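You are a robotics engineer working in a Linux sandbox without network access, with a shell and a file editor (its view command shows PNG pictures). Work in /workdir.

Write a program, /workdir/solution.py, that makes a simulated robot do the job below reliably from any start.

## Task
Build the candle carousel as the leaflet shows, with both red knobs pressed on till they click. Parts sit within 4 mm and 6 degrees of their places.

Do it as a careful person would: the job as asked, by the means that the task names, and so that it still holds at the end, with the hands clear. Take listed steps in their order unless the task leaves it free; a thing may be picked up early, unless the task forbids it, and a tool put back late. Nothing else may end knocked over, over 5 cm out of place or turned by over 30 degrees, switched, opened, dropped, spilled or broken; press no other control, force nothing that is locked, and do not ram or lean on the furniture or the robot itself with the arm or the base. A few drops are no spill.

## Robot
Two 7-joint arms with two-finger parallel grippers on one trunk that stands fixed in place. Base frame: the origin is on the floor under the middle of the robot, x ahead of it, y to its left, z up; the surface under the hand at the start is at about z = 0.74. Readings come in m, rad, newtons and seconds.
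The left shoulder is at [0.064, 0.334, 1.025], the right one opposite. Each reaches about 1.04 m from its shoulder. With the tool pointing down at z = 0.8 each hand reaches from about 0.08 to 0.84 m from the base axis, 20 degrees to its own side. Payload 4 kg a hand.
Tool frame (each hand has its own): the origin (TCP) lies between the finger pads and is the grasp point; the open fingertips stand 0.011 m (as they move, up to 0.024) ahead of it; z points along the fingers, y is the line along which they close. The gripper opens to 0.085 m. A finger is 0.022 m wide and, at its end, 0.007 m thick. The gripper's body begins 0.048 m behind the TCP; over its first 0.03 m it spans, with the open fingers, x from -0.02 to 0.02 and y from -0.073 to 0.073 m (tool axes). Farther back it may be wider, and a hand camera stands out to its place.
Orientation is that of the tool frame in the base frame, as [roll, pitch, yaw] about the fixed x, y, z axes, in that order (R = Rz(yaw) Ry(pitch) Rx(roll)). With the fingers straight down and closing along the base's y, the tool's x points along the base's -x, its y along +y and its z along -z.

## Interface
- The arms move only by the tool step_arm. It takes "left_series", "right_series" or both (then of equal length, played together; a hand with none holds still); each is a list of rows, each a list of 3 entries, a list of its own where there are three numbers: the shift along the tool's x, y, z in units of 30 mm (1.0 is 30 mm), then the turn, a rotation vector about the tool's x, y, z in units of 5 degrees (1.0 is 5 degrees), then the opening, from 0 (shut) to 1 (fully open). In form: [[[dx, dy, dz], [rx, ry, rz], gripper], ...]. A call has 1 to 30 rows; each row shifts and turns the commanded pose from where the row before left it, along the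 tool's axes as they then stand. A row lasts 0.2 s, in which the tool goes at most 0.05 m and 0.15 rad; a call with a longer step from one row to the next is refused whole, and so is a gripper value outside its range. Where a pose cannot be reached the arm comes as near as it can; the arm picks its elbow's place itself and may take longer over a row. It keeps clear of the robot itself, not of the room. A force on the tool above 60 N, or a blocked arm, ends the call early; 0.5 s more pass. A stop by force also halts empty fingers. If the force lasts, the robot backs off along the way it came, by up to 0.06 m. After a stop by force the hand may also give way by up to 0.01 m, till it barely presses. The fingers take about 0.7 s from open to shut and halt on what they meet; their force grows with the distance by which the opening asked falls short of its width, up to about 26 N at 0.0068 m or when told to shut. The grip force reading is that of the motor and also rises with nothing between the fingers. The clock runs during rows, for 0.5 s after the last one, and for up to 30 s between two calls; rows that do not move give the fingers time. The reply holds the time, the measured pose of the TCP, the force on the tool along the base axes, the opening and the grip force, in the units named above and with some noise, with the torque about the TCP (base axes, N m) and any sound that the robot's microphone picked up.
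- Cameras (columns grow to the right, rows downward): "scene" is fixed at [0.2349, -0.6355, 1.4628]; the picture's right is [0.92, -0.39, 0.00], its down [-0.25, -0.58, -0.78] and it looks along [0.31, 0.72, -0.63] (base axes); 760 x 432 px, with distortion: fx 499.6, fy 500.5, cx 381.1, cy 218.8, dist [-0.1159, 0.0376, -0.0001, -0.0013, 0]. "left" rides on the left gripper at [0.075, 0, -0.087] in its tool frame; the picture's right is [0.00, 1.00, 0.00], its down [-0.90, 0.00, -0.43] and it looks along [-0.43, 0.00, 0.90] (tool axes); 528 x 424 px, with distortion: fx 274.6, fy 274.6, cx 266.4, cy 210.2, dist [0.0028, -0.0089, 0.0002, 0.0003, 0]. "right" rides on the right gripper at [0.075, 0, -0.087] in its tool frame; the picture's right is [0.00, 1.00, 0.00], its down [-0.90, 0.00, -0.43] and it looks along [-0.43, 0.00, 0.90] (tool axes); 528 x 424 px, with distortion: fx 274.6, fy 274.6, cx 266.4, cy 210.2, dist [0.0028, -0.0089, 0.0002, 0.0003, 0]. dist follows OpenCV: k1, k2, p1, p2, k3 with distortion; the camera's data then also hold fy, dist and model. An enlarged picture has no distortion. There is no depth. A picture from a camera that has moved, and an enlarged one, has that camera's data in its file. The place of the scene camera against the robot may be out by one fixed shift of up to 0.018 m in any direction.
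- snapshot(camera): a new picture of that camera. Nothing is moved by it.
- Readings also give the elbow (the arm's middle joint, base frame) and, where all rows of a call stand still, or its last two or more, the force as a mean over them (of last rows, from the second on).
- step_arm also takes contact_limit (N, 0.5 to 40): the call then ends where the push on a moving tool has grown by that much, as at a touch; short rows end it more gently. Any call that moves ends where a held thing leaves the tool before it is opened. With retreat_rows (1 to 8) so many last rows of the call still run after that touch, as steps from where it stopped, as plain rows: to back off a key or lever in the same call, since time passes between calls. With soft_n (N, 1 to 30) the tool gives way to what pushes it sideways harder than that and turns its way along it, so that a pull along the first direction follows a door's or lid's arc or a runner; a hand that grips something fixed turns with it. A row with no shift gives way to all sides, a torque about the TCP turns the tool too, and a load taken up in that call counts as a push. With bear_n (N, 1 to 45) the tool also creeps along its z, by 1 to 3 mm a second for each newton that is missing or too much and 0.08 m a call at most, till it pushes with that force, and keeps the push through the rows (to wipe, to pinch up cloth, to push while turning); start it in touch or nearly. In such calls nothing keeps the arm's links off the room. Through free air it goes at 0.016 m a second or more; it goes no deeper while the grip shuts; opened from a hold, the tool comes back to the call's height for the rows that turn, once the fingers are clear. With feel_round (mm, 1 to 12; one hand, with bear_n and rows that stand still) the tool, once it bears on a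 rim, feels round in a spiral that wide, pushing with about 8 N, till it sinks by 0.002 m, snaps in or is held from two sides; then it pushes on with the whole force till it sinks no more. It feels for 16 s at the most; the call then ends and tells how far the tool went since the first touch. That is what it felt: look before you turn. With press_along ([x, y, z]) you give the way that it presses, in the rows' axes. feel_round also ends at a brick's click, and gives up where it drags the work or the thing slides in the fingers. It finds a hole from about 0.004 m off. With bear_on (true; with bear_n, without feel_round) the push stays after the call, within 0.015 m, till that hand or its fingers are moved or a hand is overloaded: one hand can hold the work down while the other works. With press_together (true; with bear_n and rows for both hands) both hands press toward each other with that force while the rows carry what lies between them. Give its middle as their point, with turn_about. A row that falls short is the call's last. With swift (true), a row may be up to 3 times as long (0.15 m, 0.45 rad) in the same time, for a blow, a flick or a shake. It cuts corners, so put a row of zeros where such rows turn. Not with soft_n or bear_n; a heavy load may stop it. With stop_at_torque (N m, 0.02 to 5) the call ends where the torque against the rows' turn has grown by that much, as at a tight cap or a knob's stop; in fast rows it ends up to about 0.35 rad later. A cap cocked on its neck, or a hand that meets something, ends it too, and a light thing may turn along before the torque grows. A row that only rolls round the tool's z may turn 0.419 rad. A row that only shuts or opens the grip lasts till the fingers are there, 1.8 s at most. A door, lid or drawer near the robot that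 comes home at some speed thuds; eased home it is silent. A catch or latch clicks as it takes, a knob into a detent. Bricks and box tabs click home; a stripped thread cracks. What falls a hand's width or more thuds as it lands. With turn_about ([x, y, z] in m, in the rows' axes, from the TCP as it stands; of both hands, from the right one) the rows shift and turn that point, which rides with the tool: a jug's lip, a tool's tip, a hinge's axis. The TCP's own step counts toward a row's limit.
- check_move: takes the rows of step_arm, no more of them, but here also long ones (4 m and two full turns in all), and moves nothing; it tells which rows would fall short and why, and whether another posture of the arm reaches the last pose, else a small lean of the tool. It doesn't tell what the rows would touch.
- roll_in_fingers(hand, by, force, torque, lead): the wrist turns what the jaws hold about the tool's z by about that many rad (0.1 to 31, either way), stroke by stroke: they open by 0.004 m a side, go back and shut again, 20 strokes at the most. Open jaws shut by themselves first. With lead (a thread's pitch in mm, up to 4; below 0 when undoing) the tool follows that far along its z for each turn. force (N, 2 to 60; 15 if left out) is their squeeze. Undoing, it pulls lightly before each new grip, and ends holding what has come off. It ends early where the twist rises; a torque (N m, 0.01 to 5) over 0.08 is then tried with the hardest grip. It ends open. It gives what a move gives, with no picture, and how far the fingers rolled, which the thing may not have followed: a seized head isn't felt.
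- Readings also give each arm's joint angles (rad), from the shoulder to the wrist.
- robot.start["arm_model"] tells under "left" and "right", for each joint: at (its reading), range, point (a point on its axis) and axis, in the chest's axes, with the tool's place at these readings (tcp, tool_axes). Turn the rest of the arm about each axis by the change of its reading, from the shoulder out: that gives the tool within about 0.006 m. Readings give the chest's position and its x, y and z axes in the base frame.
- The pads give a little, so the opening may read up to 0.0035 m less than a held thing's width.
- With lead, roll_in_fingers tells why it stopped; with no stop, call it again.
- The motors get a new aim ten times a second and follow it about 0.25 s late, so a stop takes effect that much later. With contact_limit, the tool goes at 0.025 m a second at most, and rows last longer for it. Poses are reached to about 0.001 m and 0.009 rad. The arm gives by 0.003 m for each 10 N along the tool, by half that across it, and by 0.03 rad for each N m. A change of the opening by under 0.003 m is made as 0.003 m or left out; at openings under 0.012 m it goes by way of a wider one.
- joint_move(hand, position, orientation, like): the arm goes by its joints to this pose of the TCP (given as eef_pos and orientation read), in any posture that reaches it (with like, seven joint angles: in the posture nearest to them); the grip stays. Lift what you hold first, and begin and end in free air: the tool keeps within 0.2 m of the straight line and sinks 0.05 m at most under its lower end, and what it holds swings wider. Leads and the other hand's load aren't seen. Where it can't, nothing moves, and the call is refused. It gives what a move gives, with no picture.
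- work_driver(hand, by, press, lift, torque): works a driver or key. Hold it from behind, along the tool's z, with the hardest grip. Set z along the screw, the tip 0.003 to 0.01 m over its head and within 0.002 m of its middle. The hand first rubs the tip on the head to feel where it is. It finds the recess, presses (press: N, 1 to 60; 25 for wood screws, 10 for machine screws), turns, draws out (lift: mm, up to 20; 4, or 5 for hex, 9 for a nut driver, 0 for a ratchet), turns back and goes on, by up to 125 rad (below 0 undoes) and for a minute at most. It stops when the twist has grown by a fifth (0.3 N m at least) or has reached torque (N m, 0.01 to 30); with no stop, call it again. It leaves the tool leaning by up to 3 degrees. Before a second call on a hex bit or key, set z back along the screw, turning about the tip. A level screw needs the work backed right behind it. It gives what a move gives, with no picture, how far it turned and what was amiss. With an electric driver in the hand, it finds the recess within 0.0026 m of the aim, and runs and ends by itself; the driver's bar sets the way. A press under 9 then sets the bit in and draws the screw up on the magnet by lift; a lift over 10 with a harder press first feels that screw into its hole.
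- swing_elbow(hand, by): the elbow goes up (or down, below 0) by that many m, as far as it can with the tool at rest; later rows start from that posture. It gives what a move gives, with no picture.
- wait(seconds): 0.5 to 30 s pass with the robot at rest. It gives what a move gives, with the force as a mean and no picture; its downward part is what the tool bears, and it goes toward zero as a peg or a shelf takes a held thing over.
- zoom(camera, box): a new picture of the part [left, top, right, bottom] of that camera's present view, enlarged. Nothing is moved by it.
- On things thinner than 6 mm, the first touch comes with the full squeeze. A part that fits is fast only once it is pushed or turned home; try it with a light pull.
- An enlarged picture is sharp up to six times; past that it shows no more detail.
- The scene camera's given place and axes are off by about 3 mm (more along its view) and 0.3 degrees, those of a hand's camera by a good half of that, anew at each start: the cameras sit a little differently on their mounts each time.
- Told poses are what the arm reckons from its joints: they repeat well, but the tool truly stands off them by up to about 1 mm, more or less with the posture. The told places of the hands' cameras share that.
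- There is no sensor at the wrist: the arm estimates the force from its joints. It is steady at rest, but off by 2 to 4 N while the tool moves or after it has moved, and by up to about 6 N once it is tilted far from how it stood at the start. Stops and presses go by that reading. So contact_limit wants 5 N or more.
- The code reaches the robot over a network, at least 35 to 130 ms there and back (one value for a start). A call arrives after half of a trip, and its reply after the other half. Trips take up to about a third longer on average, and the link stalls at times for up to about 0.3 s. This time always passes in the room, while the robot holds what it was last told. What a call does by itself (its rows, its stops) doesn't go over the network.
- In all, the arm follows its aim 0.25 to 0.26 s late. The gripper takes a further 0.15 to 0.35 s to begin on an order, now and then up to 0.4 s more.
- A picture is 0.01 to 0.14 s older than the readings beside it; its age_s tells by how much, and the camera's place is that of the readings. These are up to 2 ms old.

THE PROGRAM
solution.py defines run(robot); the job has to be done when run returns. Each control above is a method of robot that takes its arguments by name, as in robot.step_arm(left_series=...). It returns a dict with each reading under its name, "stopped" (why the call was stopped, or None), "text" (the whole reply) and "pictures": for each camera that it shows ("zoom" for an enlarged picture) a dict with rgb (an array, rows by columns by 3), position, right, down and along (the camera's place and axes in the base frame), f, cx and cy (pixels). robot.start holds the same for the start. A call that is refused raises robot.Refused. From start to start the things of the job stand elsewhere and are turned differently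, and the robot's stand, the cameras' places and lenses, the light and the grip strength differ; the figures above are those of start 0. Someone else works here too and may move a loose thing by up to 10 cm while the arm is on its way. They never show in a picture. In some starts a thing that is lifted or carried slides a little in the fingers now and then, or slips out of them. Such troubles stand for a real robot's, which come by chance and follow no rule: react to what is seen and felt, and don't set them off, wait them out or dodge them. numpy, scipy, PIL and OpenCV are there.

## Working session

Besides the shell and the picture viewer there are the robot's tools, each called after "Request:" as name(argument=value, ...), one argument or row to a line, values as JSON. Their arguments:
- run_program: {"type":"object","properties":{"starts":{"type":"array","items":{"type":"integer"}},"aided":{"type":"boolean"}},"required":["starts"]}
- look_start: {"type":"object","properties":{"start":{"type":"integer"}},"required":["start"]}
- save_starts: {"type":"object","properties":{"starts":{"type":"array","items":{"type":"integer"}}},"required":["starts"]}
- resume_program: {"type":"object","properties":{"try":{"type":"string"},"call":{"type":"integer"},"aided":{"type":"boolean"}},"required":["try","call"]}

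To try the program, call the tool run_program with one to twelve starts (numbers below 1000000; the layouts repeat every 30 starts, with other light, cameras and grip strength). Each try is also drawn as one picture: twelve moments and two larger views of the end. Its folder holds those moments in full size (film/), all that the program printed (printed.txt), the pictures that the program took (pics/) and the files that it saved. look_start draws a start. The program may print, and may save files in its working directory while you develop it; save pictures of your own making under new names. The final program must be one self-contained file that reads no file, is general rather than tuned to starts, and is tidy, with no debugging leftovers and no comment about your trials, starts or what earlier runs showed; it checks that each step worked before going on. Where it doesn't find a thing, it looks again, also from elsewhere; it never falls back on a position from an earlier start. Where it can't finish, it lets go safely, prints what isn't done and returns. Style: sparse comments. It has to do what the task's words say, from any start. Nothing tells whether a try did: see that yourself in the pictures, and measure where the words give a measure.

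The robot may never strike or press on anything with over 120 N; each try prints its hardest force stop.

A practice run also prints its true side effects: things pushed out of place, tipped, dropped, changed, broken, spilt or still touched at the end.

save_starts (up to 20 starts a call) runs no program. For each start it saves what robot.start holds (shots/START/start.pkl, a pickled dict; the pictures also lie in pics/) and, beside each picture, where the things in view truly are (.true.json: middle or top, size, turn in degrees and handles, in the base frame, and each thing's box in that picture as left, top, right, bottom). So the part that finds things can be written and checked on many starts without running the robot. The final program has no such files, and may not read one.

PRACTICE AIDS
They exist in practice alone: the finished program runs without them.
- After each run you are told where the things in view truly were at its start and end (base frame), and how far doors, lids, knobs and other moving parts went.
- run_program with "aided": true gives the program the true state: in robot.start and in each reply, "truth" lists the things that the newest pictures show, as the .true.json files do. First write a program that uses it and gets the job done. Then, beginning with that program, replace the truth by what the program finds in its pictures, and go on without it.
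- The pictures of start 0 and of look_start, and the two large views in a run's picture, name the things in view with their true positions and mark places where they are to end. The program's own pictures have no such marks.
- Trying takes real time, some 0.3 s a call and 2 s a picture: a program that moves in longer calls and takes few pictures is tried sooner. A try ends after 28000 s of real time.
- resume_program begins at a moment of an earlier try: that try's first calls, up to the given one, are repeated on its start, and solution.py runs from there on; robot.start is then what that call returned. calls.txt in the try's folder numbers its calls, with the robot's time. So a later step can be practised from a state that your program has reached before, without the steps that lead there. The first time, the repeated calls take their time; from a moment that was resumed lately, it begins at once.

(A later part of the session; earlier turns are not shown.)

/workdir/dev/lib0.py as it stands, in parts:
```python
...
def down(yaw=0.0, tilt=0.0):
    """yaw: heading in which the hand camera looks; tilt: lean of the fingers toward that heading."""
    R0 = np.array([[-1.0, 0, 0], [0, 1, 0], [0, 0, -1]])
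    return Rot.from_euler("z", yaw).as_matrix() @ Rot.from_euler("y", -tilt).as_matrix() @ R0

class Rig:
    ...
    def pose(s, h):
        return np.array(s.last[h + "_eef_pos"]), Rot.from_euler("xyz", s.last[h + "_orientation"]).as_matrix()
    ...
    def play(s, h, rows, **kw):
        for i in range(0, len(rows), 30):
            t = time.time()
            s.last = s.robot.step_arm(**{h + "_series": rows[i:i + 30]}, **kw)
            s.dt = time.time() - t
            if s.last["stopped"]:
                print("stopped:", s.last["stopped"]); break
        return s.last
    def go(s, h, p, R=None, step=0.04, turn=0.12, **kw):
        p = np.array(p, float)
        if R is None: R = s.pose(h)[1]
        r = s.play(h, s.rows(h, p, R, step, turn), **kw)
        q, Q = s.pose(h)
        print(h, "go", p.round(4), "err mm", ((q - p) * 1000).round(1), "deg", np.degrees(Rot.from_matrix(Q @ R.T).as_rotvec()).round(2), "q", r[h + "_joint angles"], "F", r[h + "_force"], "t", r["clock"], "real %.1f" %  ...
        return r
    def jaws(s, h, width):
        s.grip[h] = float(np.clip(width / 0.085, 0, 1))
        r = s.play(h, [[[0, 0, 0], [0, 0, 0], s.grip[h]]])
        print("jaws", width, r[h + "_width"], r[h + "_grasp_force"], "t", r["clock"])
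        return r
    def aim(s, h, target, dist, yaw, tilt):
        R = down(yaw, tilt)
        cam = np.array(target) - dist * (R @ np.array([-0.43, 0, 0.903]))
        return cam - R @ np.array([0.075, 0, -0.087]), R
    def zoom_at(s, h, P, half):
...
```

View /workdir/pics/a.png

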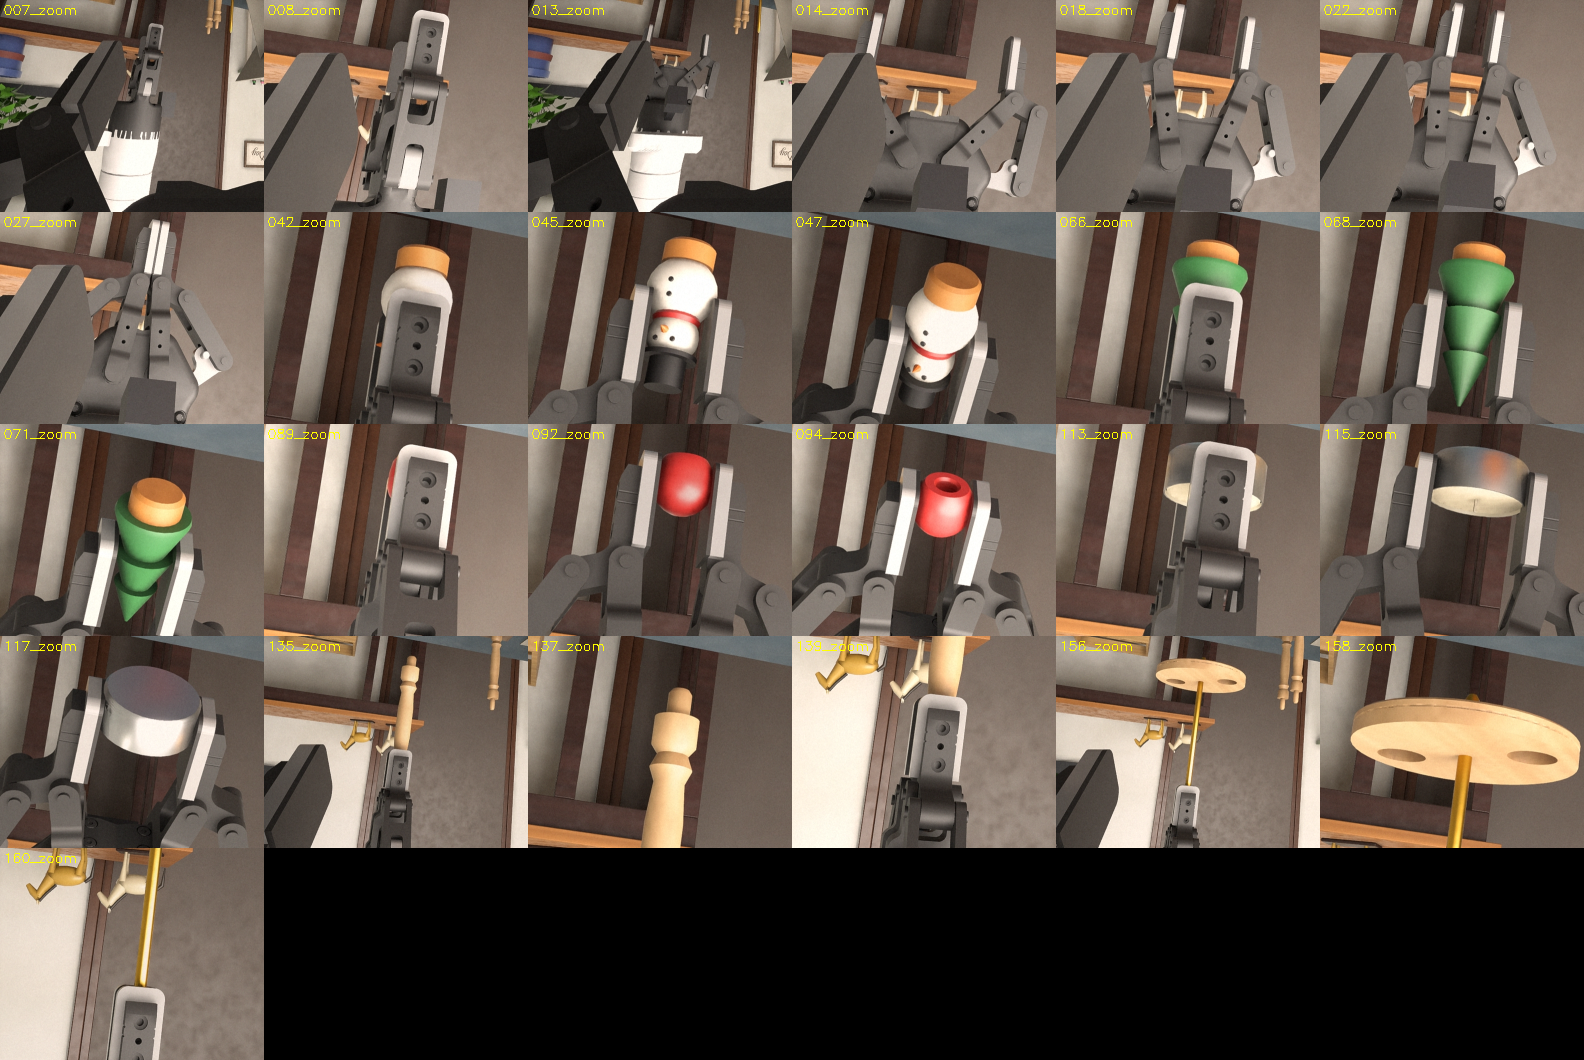

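```bash
cd /workdir; cat >> dev/lib0.py <<'E'

SIGN = {"left": np.array([-1, 1, 1, 1, 1, 1, 1.0]), "right": np.array([1, 1, -1, 1, -1, 1, -1.0])}
SH = {"left": np.array([0.06, 0.33, 1.025]), "right": np.array([0.06, -0.33, 1.025])}
LO = np.array([-3.054, -2.199, -3.054, 0.035, -3.054, -2.042, -3.054]); HI = np.array([3.054, 2.199, 3.054, 2.53, 3.054, 2.042, 3.054])
def Rz(a): return Rot.from_euler("z", a).as_matrix()
def Ry(a): return Rot.from_euler("y", a).as_matrix()
def ik(h, p, R, sw, flip=False):
    L1, L2, L3 = 0.421, 0.314, 0.31
    w = p - L3 * R[:, 2] - SH[h]; d = np.linalg.norm(w)
    if d > L1 + L2 or d < 0.15: return None
    n = w / d; u = np.array([0, 0, 1.0]) - n * n[2]; u /= np.linalg.norm(u); v = np.cross(n, u)
    a = (L1 ** 2 - L2 ** 2 + d * d) / 2 / d
    e = a * n + np.sqrt(L1 ** 2 - a * a) * (np.cos(sw) * u + np.sin(sw) * v)
    z3 = e / L1; z4 = (w - e) / L2; y = np.cross(z3, z4); y /= np.linalg.norm(y)
    A = np.column_stack([np.cross(y, z3), y, z3]); t4 = np.arccos(z3 @ z4)
    B = (A @ Ry(t4)).T @ R @ Rz(np.pi)
    def zyz(M): return np.array([np.arctan2(M[1, 2], M[0, 2]), np.arccos(np.clip(M[2, 2], -1, 1)), np.arctan2(M[2, 1], -M[2, 0])])
    b = zyz(B)
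    if flip: b = np.array([b[0] + np.pi, -b[1], b[2] + np.pi])
    t = np.r_[zyz(A), t4, b]
    return ((t + np.pi) % (2 * np.pi) - np.pi) * SIGN[h]
def best(h, p, R):
    c = []
    for sw in np.radians(np.arange(-70, 71, 10)):
        for flip in (False, True):
            q = ik(h, p, R, sw, flip)
            if q is not None:
                m = min((q - LO).min(), (HI - q).min())
                c.append((min(m, 0.4) - 0.1 * abs(sw) - 0.05 * flip, m, q))
    return max(c, key=lambda x: x[0])[1:] if c else (-1, None)
def jm(g, h, p, R):
    m, q = best(h, np.array(p), R)
    try:
        g.last = g.robot.joint_move(hand=h, position=list(map(float, p)), orientation=Rot.from_matrix(R).as_euler("xyz").tolist(), like=q.tolist())
        print(h, "jm", round(m, 2), q.round(2), g.last[h + "_joint angles"], g.last["stopped"], (g.pose(h)[0] - p).round(4), g.last["clock"])
    except g.robot.Refused as e:
        print(h, "jm refused", m, q, e)
import builtins
_log = open("log.txt", "w")
def print(*a): builtins.print(*a, file=_log, flush=True)
E
cat > dev/t3.py <<'E'
import pickle
def run(robot):
    g = Rig(robot)
    T = {}
    for t in robot.start["truth"]: T.setdefault(t["name"], []).append(np.array(t["centre"]))
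    H = np.radians(64.5)
    S = np.array([0.56, -0.1, 0.98])
    Rr = down(-0.0)
    keep = {}
    def shot(name, h, P, half):
        o = "left" if h == "right" else "right"
        keep[name] = (g.zoom_at(h, P, half)["pictures"]["zoom"], g.pose(o), g.last[o + "_width"])
    g.go("right", S, Rr)
    Y = -np.radians(55)
    jm(g, "left", *g.aim("left", S + [0, 0, 0.08], 0.45, Y, H))
    for yaw, w in ((Y + np.pi / 2, 0.085), (Y, 0.085), (Y, 0.04), (Y, 0.02), (Y, 0.0), (Y - np.pi / 2, 0.0)):
        jm(g, "right", S, down(yaw)); g.jaws("right", w)
        shot("hand_%d_%d_big" % (np.degrees(yaw - Y), w * 1000), "left", S + [0, 0, 0.12], 0.17)
        shot("hand_%d_%d" % (np.degrees(yaw - Y), w * 1000), "left", S + [0, 0, 0.045], 0.08)
        keep["own_%d" % (w * 1000)] = (robot.snapshot(camera="right")["pictures"]["right"], g.pose("right"), g.last["right_width"])
    jm(g, "right", S, Rr)
    F = np.array([0.56, -0.1, 0.95])
    for name, i, zg, w in (("turned snowman", 0, 0.783, 0.05), ("turned fir tree", 0, 0.772, 0.05), ("ball knob", 0, 0.765, 0.05), ("carousel tealight", 1, 0.765, 0.06), ("carousel pillar", 0, 0.885, 0.04), ("carousel turntable", 0, 0.91, 0.04)):
        c = T[name][i]
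        g.jaws("right", w)
        g.go("right", [c[0], c[1], 1.0], Rr)
        g.go("right", [c[0], c[1], zg + 0.03], Rr)
        g.go("right", [c[0], c[1], zg], Rr, contact_limit=8)
        g.jaws("right", 0.0)
        g.go("right", [c[0], c[1], zg + 0.03], Rr, step=0.01)
        g.go("right", [c[0], c[1], 1.0], Rr)
        foot = {"carousel pillar": 0.749, "carousel turntable": 0.749}.get(name, 0.74)
        big = zg > 0.8
        g.go("right", F + [0, 0, zg - foot], down(Y))
        for k, (dz, half) in enumerate(((0.09, 0.11), (0.02, 0.045), (0.075, 0.045), (0.13, 0.045)) if big else ((0.025, 0.04),)):
            g.go("left", *g.aim("left", F + [0, 0, dz], 0.3 if half > 0.1 else 0.26, Y, H))
            shot(name.split()[-1] + str(k), "left", F + [0, 0, dz], half)
        if name == "ball knob":
            g.go("right", F + [0, 0, zg - foot], down(Y, -0.9))
            shot("knob_under", "left", F + [0, 0, dz], half)
        g.go("right", [c[0], c[1], 1.0], Rr)
        g.go("right", [c[0], c[1], zg + 0.03], Rr)
        g.go("right", [c[0], c[1], zg], Rr, contact_limit=8)
        g.jaws("right", w)
        g.go("right", [c[0], c[1], 1.0], Rr)
    pickle.dump(keep, open("keep.pkl", "wb"))
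E
cat dev/lib0.py dev/t3.py > solution.py
```

```text
(no output)
```

Request:
run_program(
  starts=[3],
  aided=true,
)

```text
start 3: the program ran to its end; ended at 203 s after 137 calls; force stops 0; side effects: none; picture: runs/006_start3/film.png
truly, at the start (base frame, m): carousel base middle [0.622, 0.106, 0.753], turned -86.0 degrees; carousel turntable middle [0.684, -0.121, 0.842], turned -59.0 degrees; turned fir tree middle [0.44, -0.063, 0.771], turned 11.0 degrees; turned snowman middle [0.538, -0.258, 0.769], turned -62.0 degrees; carousel pillar middle [0.686, -0.211, 0.825], turned -89.0 degrees; carousel pillar middle [0.688, -0.271, 0.825], turned -89.0 degrees; carousel bridge middle [0.495, 0.262, 0.745], turned -177.0 degrees; carousel fan middle [0.681, 0.336, 0.765], turned -180.0 degrees; carousel tealight middle [0.536, 0.338, 0.748], turned 95.0 degrees; carousel tealight middle [0.479, -0.152, 0.748], turned -165.0 degrees; ball knob middle [0.539, -0.089, 0.751], turned -39.0 degrees; ball knob middle [0.455, -0.232, 0.751], turned 124.0 degrees; spindle block middle [0.686, -0.181, 0.751], turned -89.0 degrees; carousel leaflet middle [0.887, 0.323, 0.873], turned -89.0 degrees
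truly, at the end (base frame, m): carousel base middle [0.622, 0.106, 0.753], turned -86.0 degrees; carousel turntable middle [0.684, -0.121, 0.842], turned -58.0 degrees; turned fir tree middle [0.439, -0.064, 0.771], turned 13.0 degrees; turned snowman middle [0.538, -0.259, 0.769], turned -62.0 degrees; carousel pillar middle [0.686, -0.211, 0.825], turned -71.0 degrees; carousel pillar middle [0.688, -0.271, 0.825], turned -89.0 degrees; carousel bridge middle [0.495, 0.262, 0.745], turned -177.0 degrees; carousel fan middle [0.681, 0.336, 0.765], turned -180.0 degrees; carousel tealight middle [0.536, 0.338, 0.748], turned 95.0 degrees; carousel tealight middle [0.479, -0.153, 0.748], turned -165.0 degrees; ball knob middle [0.539, -0.089, 0.751], turned -46.0 degrees; ball knob middle [0.455, -0.232, 0.751], turned 124.0 degrees; spindle block middle [0.685, -0.181, 0.751], turned -89.0 degrees; box leaflet middle [0.861, -0.13, 0.873], turned 90.0 degrees
truly, parts that move: brown pizza box right lid wing turns from 90 (shut) to 0 (open) degrees: 0 at the start, 0 to 0 on the way, 0 at the end
```

```bash
cd /workdir; ls runs/006_start3; grep -E "jm|stopped" runs/006_start3/log.txt | cut -c1-200; cat > dev/rect.py <<'E'
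import pickle,sys,numpy as np,cv2
def proj(pic,P):
    d=P-pic['position']; z=d@pic['along']
    return np.stack([pic['cx']+pic['f']*(d@pic['right'])/z,pic['cy']+pic['f']*(d@pic['down'])/z],-1)
def rect(pic,O,U,V,ur,vr,s,grid=10,lab=10):
    u=np.arange(ur[0]*s,ur[1]*s)/s; v=np.arange(vr[1]*s,vr[0]*s,-1)/s
    P=O+u[None,:,None]*U/1000+v[:,None,None]*V/1000
    m=proj(pic,P).astype(np.float32)
    im=cv2.remap(np.ascontiguousarray(pic['rgb'][...,::-1]),m[...,0],m[...,1],cv2.INTER_CUBIC)
    ov=im.copy()
    for a in range(ur[0],ur[1]):
        if a%grid==0: cv2.line(ov,(int((a-ur[0])*s),0),(int((a-ur[0])*s),9999),(255,255,0),1)
    for a in range(vr[0],vr[1]):
        if a%grid==0: cv2.line(ov,(0,int((vr[1]-a)*s)),(9999,int((vr[1]-a)*s)),(255,255,0),1)
    im=cv2.addWeighted(im,0.75,ov,0.25,0)
    for a in range(ur[0],ur[1]):
        if a%lab==0: cv2.putText(im,str(a),(int((a-ur[0])*s)-6,10),0,0.35,(0,255,255),1)
    for a in range(vr[0],vr[1]):
        if a%lab==0: cv2.putText(im,str(a),(0,int((vr[1]-a)*s)+4),0,0.35,(0,255,255),1)
    return im
def hcat(ims):
    H=max(i.shape[0] for i in ims)
    return np.hstack([np.pad(i,((0,H-i.shape[0]),(0,4),(0,0))) for i in ims])
E
cat > dev/m1.py <<'E'
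from rect import *
K=pickle.load(open('../runs/006_start3/keep.pkl','rb'));print(list(K))
ims=[]
for k in K:
    if k.endswith('big') and k.split('_')[1:3] in(['90','85'],['0','85'],['-90','0'],['-89','0'],['89','85']):
        pic,(p,R),w=K[k]
        U=R[:,1] if k.split('_')[1]=='0' else R[:,0]
        ims.append(rect(pic,p,U,-R[:,2],(-110,110),(-40,290),2.4,10,20))
cv2.imwrite('../pics/a.png',hcat(ims))
E
cd dev; python3 m1.py
```

```text
calls.txt
film
film.png
keep.pkl
log.txt
pics
printed.txt
solution.py
left jm 0.05 [ 1.91  0.19  2.52  2.48 -1.32  1.35 -0.84] [1.723, 0.248, 2.515, 2.505, -1.222, 1.503, -0.792] None [-0.0003  0.0001 -0.0005] 12.0
right jm 0.42 [ 0.8   0.72  0.76  1.19 -0.47  1.4  -2.63] [0.819, 0.696, 0.766, 1.215, -0.464, 1.405, -2.63] None [-0.0004  0.0003  0.0006] 27.2
right jm 0.72 [ 0.43  0.62 -0.    1.19 -0.    1.32  1.75] [0.412, 0.627, -0.033, 1.189, 0.021, 1.328, 1.733] None [0.     0.     0.0002] 41.4
right jm 0.72 [ 0.43  0.62 -0.    1.19 -0.    1.32  1.75] [0.412, 0.627, -0.033, 1.189, 0.021, 1.33, 1.733] None [0.0001 0.     0.0002] 43.0
right jm 0.72 [ 0.43  0.62 -0.    1.19 -0.    1.32  1.75] [0.41, 0.627, -0.035, 1.189, 0.023, 1.33, 1.74] None [ 0.0001 -0.0001  0.0003] 45.2
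right jm 0.72 [ 0.43  0.62 -0.    1.19 -0.    1.32  1.75] [0.41, 0.627, -0.035, 1.189, 0.023, 1.33, 1.74] None [ 0.0001 -0.0001  0.0003] 47.3
right jm 0.72 [ 0.43  0.62 -0.    1.19 -0.    1.32  0.18] [0.431, 0.623, 0.007, 1.196, -0.005, 1.323, 0.185] None [ 0.0003 -0.0005 -0.0001] 53.8
right jm 0.46 [ 0.29  0.63 -0.27  1.19  0.16  1.33  2.6 ] [0.284, 0.644, -0.279, 1.185, 0.173, 1.335, 2.592] None [ 0.0004 -0.0006  0.0003] 62.4
stopped: stopped in row 5 (right hand): the arm was blocked (hand on the other arm); the commanded pose is now the measured one
stopped: stopped in row 6 (right hand): the arm was blocked (hand on the other arm); the commanded pose is now the measured one
['hand_90_85_big', 'hand_90_85', 'own_85', 'hand_0_85_big', 'hand_0_85', 'hand_0_40_big', 'hand_0_40', 'own_40', 'hand_0_20_big', 'hand_0_20', 'own_20', 'hand_0_0_big', 'hand_0_0', 'own_0', 'hand_-89_0_big', 'hand_-89_0', 'snowman0', 'tree0', 'knob0', 'knob_under', 'tealight0', 'pillar0', 'pillar1', 'pillar2', 'pillar3', 'turntable0', 'turntable1', 'turntable2', 'turntable3']
```

View /workdir/pics/a.png

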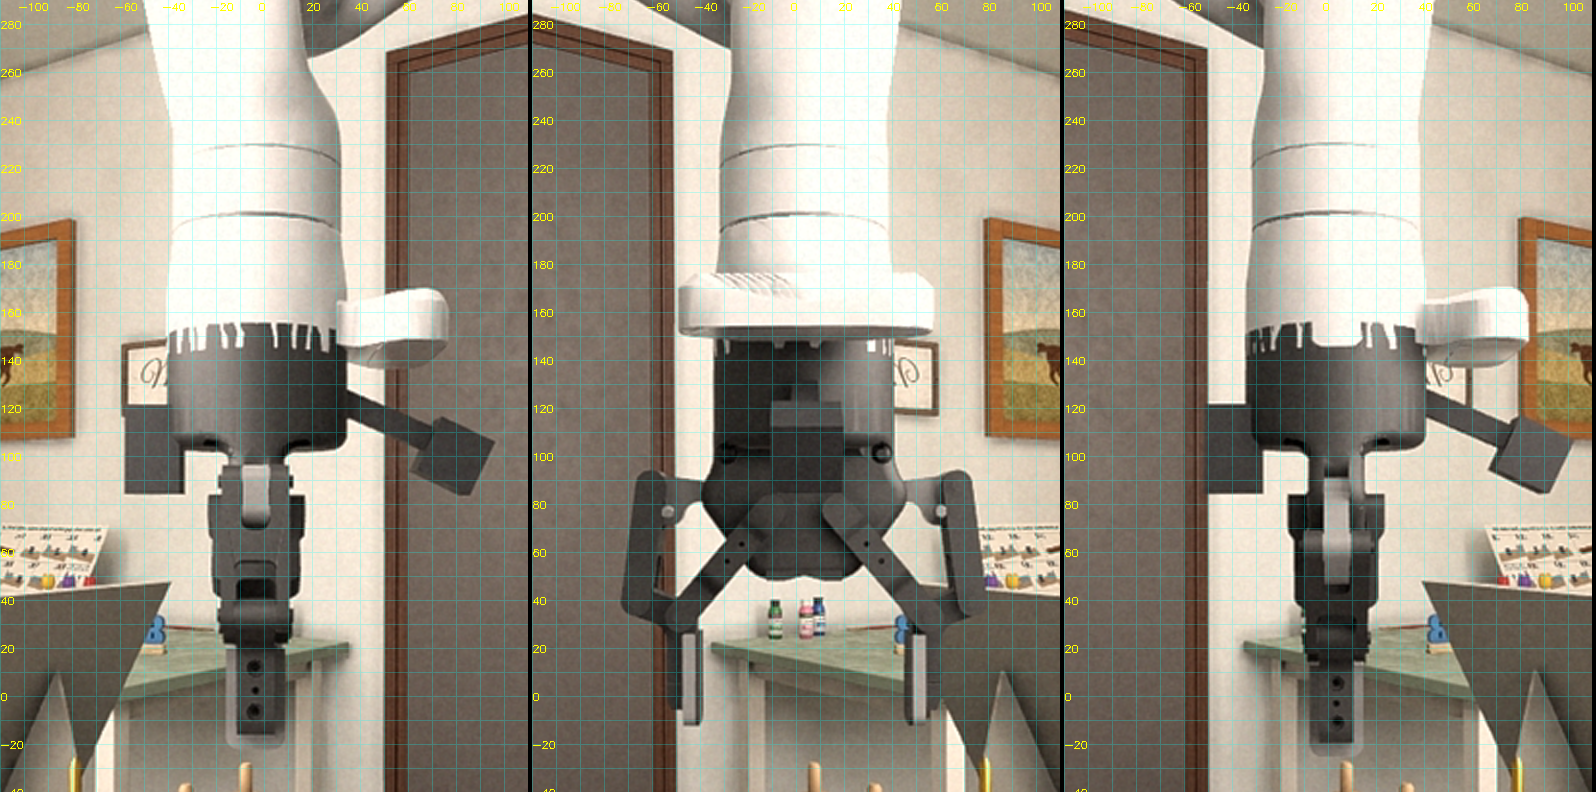

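```bash
cd /workdir/dev; cat > m1.py <<'E'
from rect import *
K=pickle.load(open('../runs/006_start3/keep.pkl','rb'))
ims=[]
for k,zg,top in (('snowman0',43,66),('tree0',32,66),('knob0',25,30),('tealight0',25,30)):
    pic,(p,R),w=K[k]
    print(k,w,(pic['position']-p).round(3))
    ims.append(rect(pic,p+R[:,2]*zg/1000+R[:,1]*0.002,R[:,1],-R[:,2],(-18,18) if k!='tealight0' else (-22,22),(-4,top),10,2,4))
cv2.imwrite('../pics/a.png',hcat(ims))
ims=[]
for k,zg,a,b,u in (('pillar1',136,-4,60,14),('pillar2',136,45,110,14),('pillar3',136,100,160,14),('turntable1',161,-4,60,52)):
    pic,(p,R),w=K[k]
    print(k,w,(pic['position']-p).round(3))
    ims.append(rect(pic,p+R[:,2]*zg/1000+R[:,1]*0.002,R[:,1],-R[:,2],(-14,u),(a,b),10,2,4))
cv2.imwrite('../pics/b.png',hcat(ims))
E
python3 m1.py
```

```text
snowman0 0.0258 [-0.151  0.212 -0.016]
tree0 0.0279 [-0.149  0.212 -0.007]
knob0 0.0211 [-0.149  0.213  0.002]
tealight0 0.0371 [-0.15   0.213  0.001]
pillar1 0.0184 [-0.15   0.213 -0.114]
pillar2 0.0184 [-0.149  0.214 -0.059]
pillar3 0.0184 [-0.151  0.213 -0.004]
turntable1 0.0061 [-0.151  0.213 -0.14 ]
```

View /workdir/pics/a.png

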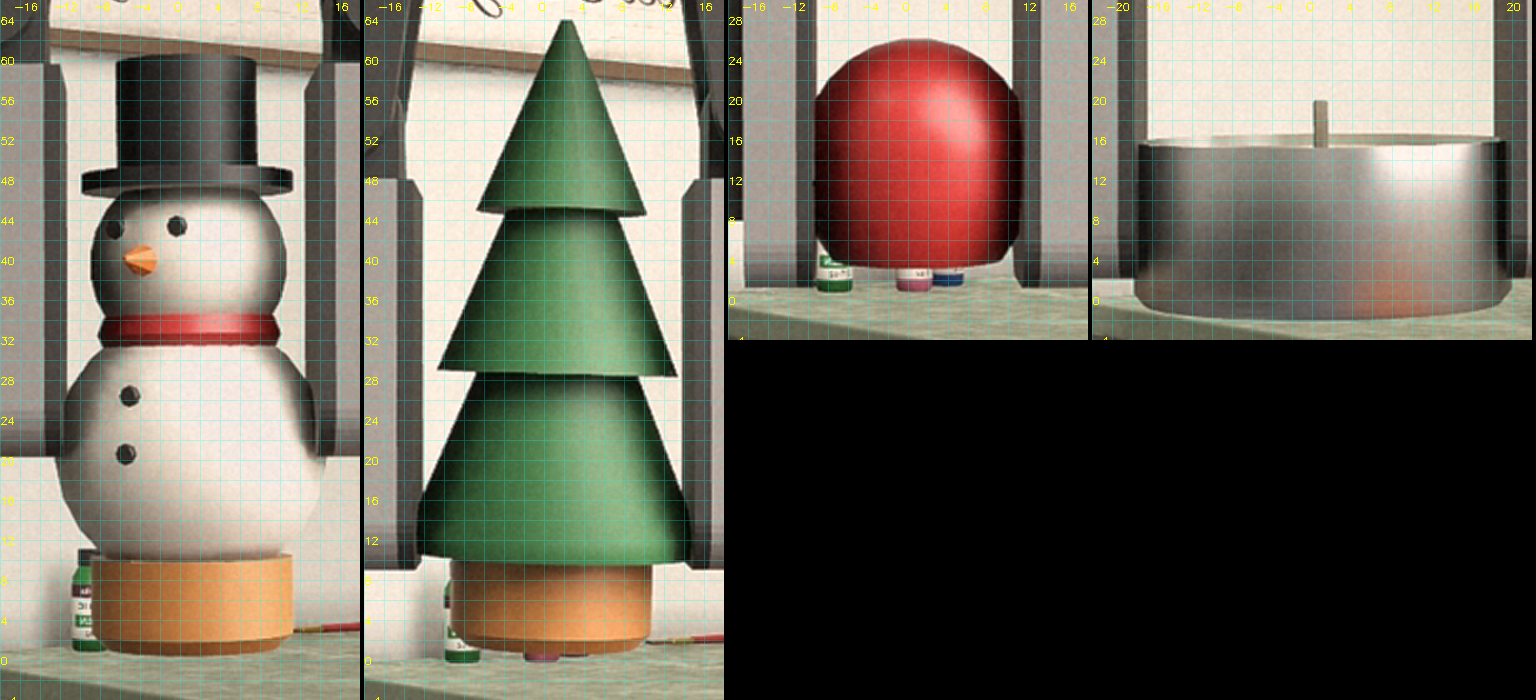

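View /workdir/pics/b.png

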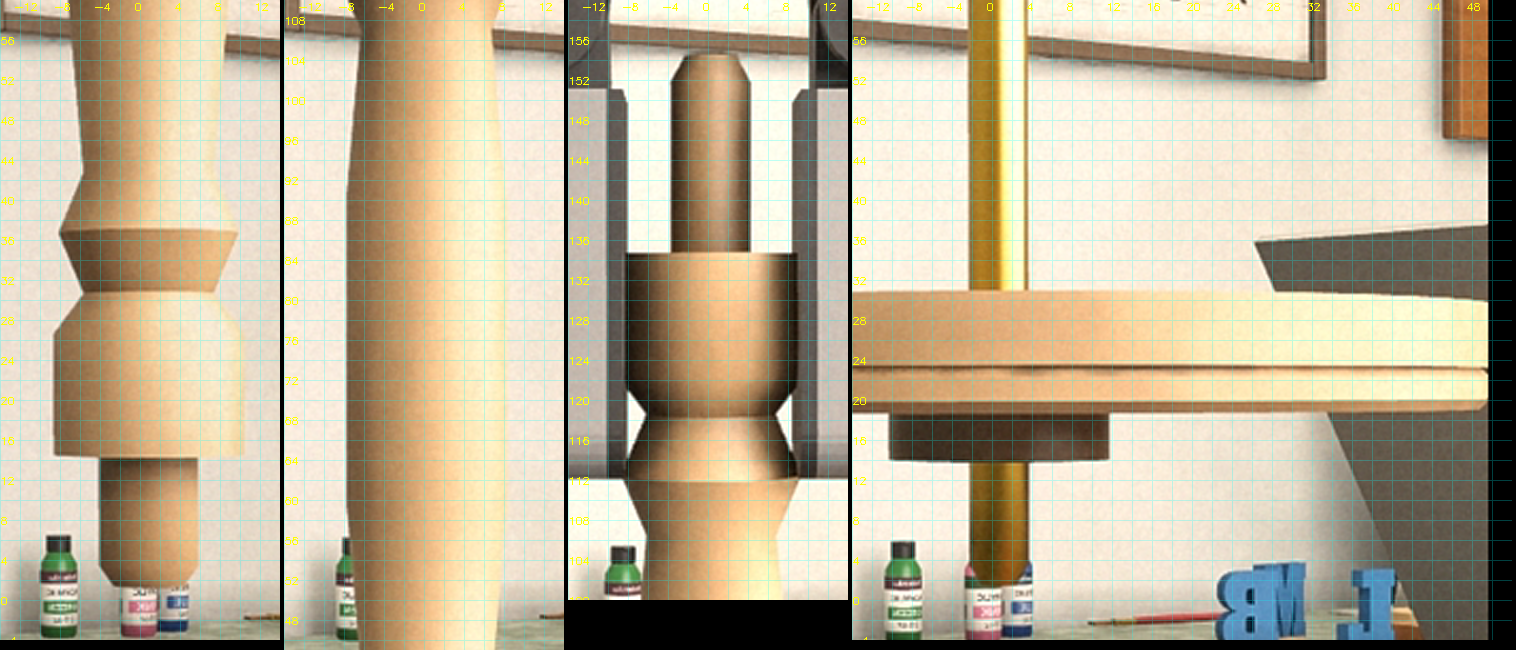

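```bash
cd /workdir/dev; cat >> rect.py <<'E'
import json
def load(f):
    d={k:(np.array(v) if isinstance(v,list) else v) for k,v in json.load(open(f+'.json')).items()}
    d['rgb']=cv2.imread(f+'.png')[...,::-1].copy(); return d
def ax(deg):
    a=np.radians(deg); return np.array([np.cos(a),np.sin(a),0]),np.array([-np.sin(a),np.cos(a),0])
E
cat > m1.py <<'E'
from rect import *
D='../runs/004_start3/pics/'
a=rect(load(D+'012_zoom'),np.array([0.622,0.106,0.760]),*ax(-86),(-110,110),(-110,30),4,5,10)
b=rect(load(D+'016_zoom'),np.array([0.495,0.262,0.750]),*ax(-177),(-95,95),(-20,20),4.6,2,10)
c=rect(load(D+'026_zoom'),np.array([0.684,-0.121,0.777]),*ax(-59),(-52,52),(-52,52),6,5,10)
a=np.vstack([a,np.pad(b,((0,0),(0,a.shape[1]-b.shape[1]),(0,0)))])
cv2.imwrite('../pics/a.png',hcat([a,c]))
K=pickle.load(open('../runs/006_start3/keep.pkl','rb'))
f=load(D+'020_zoom')
a=rect(f,np.array([0.681,0.336,0.74]),np.array([0,-1.,0]),np.array([0,0,1.]),(-30,30),(-10,60),7,2,4)
pic,(p,R),w=K['knob_under']
b=rect(pic,p+R[:,2]*0.0216,R[:,1],R[:,0],(-20,20),(-20,20),10,2,4)
pic,(p,R),w=K['turntable0']
c=rect(pic,p+R[:,2]*0.161,R[:,1],-R[:,2],(-20,20),(140,195),8,2,4)
cv2.imwrite('../pics/b.png',hcat([a,b,c]))
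E
python3 m1.py
```

```text
(no output)
```

View /workdir/pics/a.png

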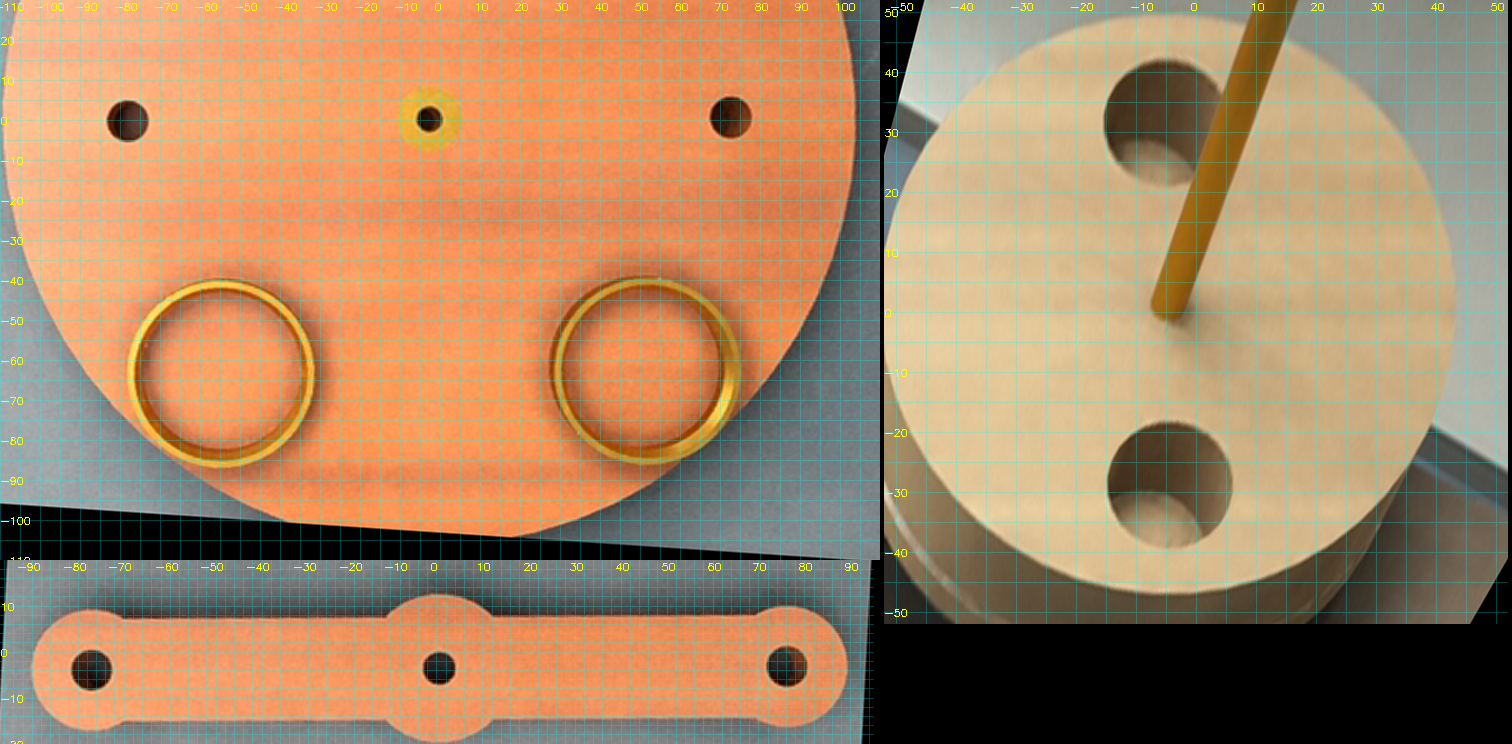

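View /workdir/pics/b.png

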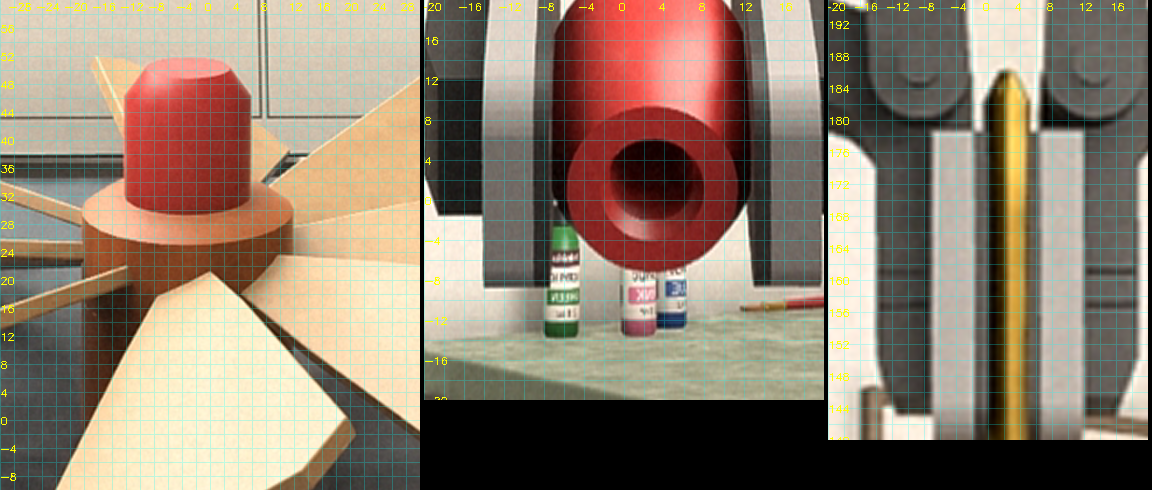

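```bash
cd /workdir; cat > dev/t4.py <<'E'
def run(robot):
    g = Rig(robot)
    h = "right"
    R = down(0.2, 0.55); p = np.array([0.62, 0.1, 0.93])
    g.go("left", [0.4, 0.5, 1.05], down(-0.2))
    g.go(h, p, R)
    cp = np.zeros(3); cR = np.eye(3)
    p0, R0 = g.pose(h)
    def rep(tag):
        q, Q = g.pose(h)
        print(tag, "cmd", (cp * 1000).round(2), "err", ((q - p0 - cp) * 1000).round(1), np.degrees(Rot.from_matrix(Q @ R0.T).as_rotvec()).round(2), g.last[h + "_force"], g.last["clock"], g.last["stopped"])
    def mv(d, n=1, still=0, **kw):
        nonlocal cp
        d = np.array(d) / 1000; cp = cp + d
        g.play(h, [[(R0.T @ d / n / 0.03).tolist(), [0, 0, 0], 1.0]] * n + [[[0, 0, 0], [0, 0, 0], 1.0]] * still, **kw); rep("mv %s n%d s%d %s" % (d * 1000, n, still, kw))
    for i in range(3):
        g.last = robot.wait(seconds=0.5); rep("wait")
    for d in ([0.3, 0, 0], [0.3, 0, 0], [0.3, 0, 0], [-0.3, 0, 0], [-0.6, 0, 0], [0, 0.3, 0], [0, 0.3, 0], [0, -0.6, 0], [0, 0, 0], [0, 0, 0]):
        mv(d)
    for k in range(2):
        mv([0, 0, 20], 2); g.last = robot.wait(seconds=1); rep("wait")
        for i in range(4): mv([0, 0, -5], 5)
        g.last = robot.wait(seconds=1); rep("wait")
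    mv([0, 0, 20], 2, 5)
    for i in range(4): mv([0, 0, -5], 5, contact_limit=6)
    mv([0, 0, 20], 2, 5)
    for i in range(4): mv([0, 0, -5], 1, contact_limit=6)
    for d in ([30, 0, 0], [0, 30, 0], [-30, 0, 0], [0, -30, 0]):
        mv(d, 2); mv([0, 0, 0], 3); mv([0, 0, 0], 5)
    r = robot.check_move(right_series=[[[0, 0, 10], [0, 0, 0], 1.0], [[0, 0, -10], [0, 0, 30], 1.0]]); print({k: v for k, v in r.items()})
    r = robot.check_move(right_series=[[[0, 0, -2], [0, 0, 0], 1.0]]); print({k: v for k, v in r.items()})
E
cat dev/lib0.py dev/t4.py > solution.py
```

```text
(no output)
```

Request:
run_program(
  starts=[3],
)

```text
start 3: the program ran to its end; ended at 64 s after 53 calls; force stops 0; side effects: none; picture: runs/007_start3/film.png
truly, at the start (base frame, m): carousel base middle [0.622, 0.106, 0.753], turned -86.0 degrees; carousel turntable middle [0.684, -0.121, 0.842], turned -59.0 degrees; turned fir tree middle [0.44, -0.063, 0.771], turned 11.0 degrees; turned snowman middle [0.538, -0.258, 0.769], turned -62.0 degrees; carousel pillar middle [0.686, -0.211, 0.825], turned -89.0 degrees; carousel pillar middle [0.688, -0.271, 0.825], turned -89.0 degrees; carousel bridge middle [0.495, 0.262, 0.745], turned -177.0 degrees; carousel fan middle [0.681, 0.336, 0.765], turned -180.0 degrees; carousel tealight middle [0.536, 0.338, 0.748], turned 95.0 degrees; carousel tealight middle [0.479, -0.152, 0.748], turned -165.0 degrees; ball knob middle [0.539, -0.089, 0.751], turned -39.0 degrees; ball knob middle [0.455, -0.232, 0.751], turned 124.0 degrees; spindle block middle [0.686, -0.181, 0.751], turned -89.0 degrees; carousel leaflet middle [0.887, 0.323, 0.873], turned -89.0 degrees
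truly, at the end (base frame, m): carousel base middle [0.622, 0.106, 0.753], turned -86.0 degrees; carousel turntable middle [0.684, -0.121, 0.842], turned -59.0 degrees; turned fir tree middle [0.44, -0.063, 0.771], turned 11.0 degrees; turned snowman middle [0.538, -0.258, 0.769], turned -62.0 degrees; carousel pillar middle [0.686, -0.211, 0.825], turned -89.0 degrees; carousel bridge middle [0.495, 0.262, 0.745], turned -177.0 degrees; carousel fan middle [0.681, 0.336, 0.765], turned -180.0 degrees; carousel tealight middle [0.536, 0.338, 0.748], turned 95.0 degrees; carousel tealight middle [0.479, -0.152, 0.748], turned -165.0 degrees; ball knob middle [0.539, -0.089, 0.751], turned -39.0 degrees; ball knob middle [0.455, -0.232, 0.751], turned 124.0 degrees; spindle block middle [0.686, -0.181, 0.751], turned -89.0 degrees; box leaflet middle [0.861, -0.13, 0.873], turned 90.0 degrees; carousel leaflet middle [0.887, 0.323, 0.873], turned -89.0 degrees
```

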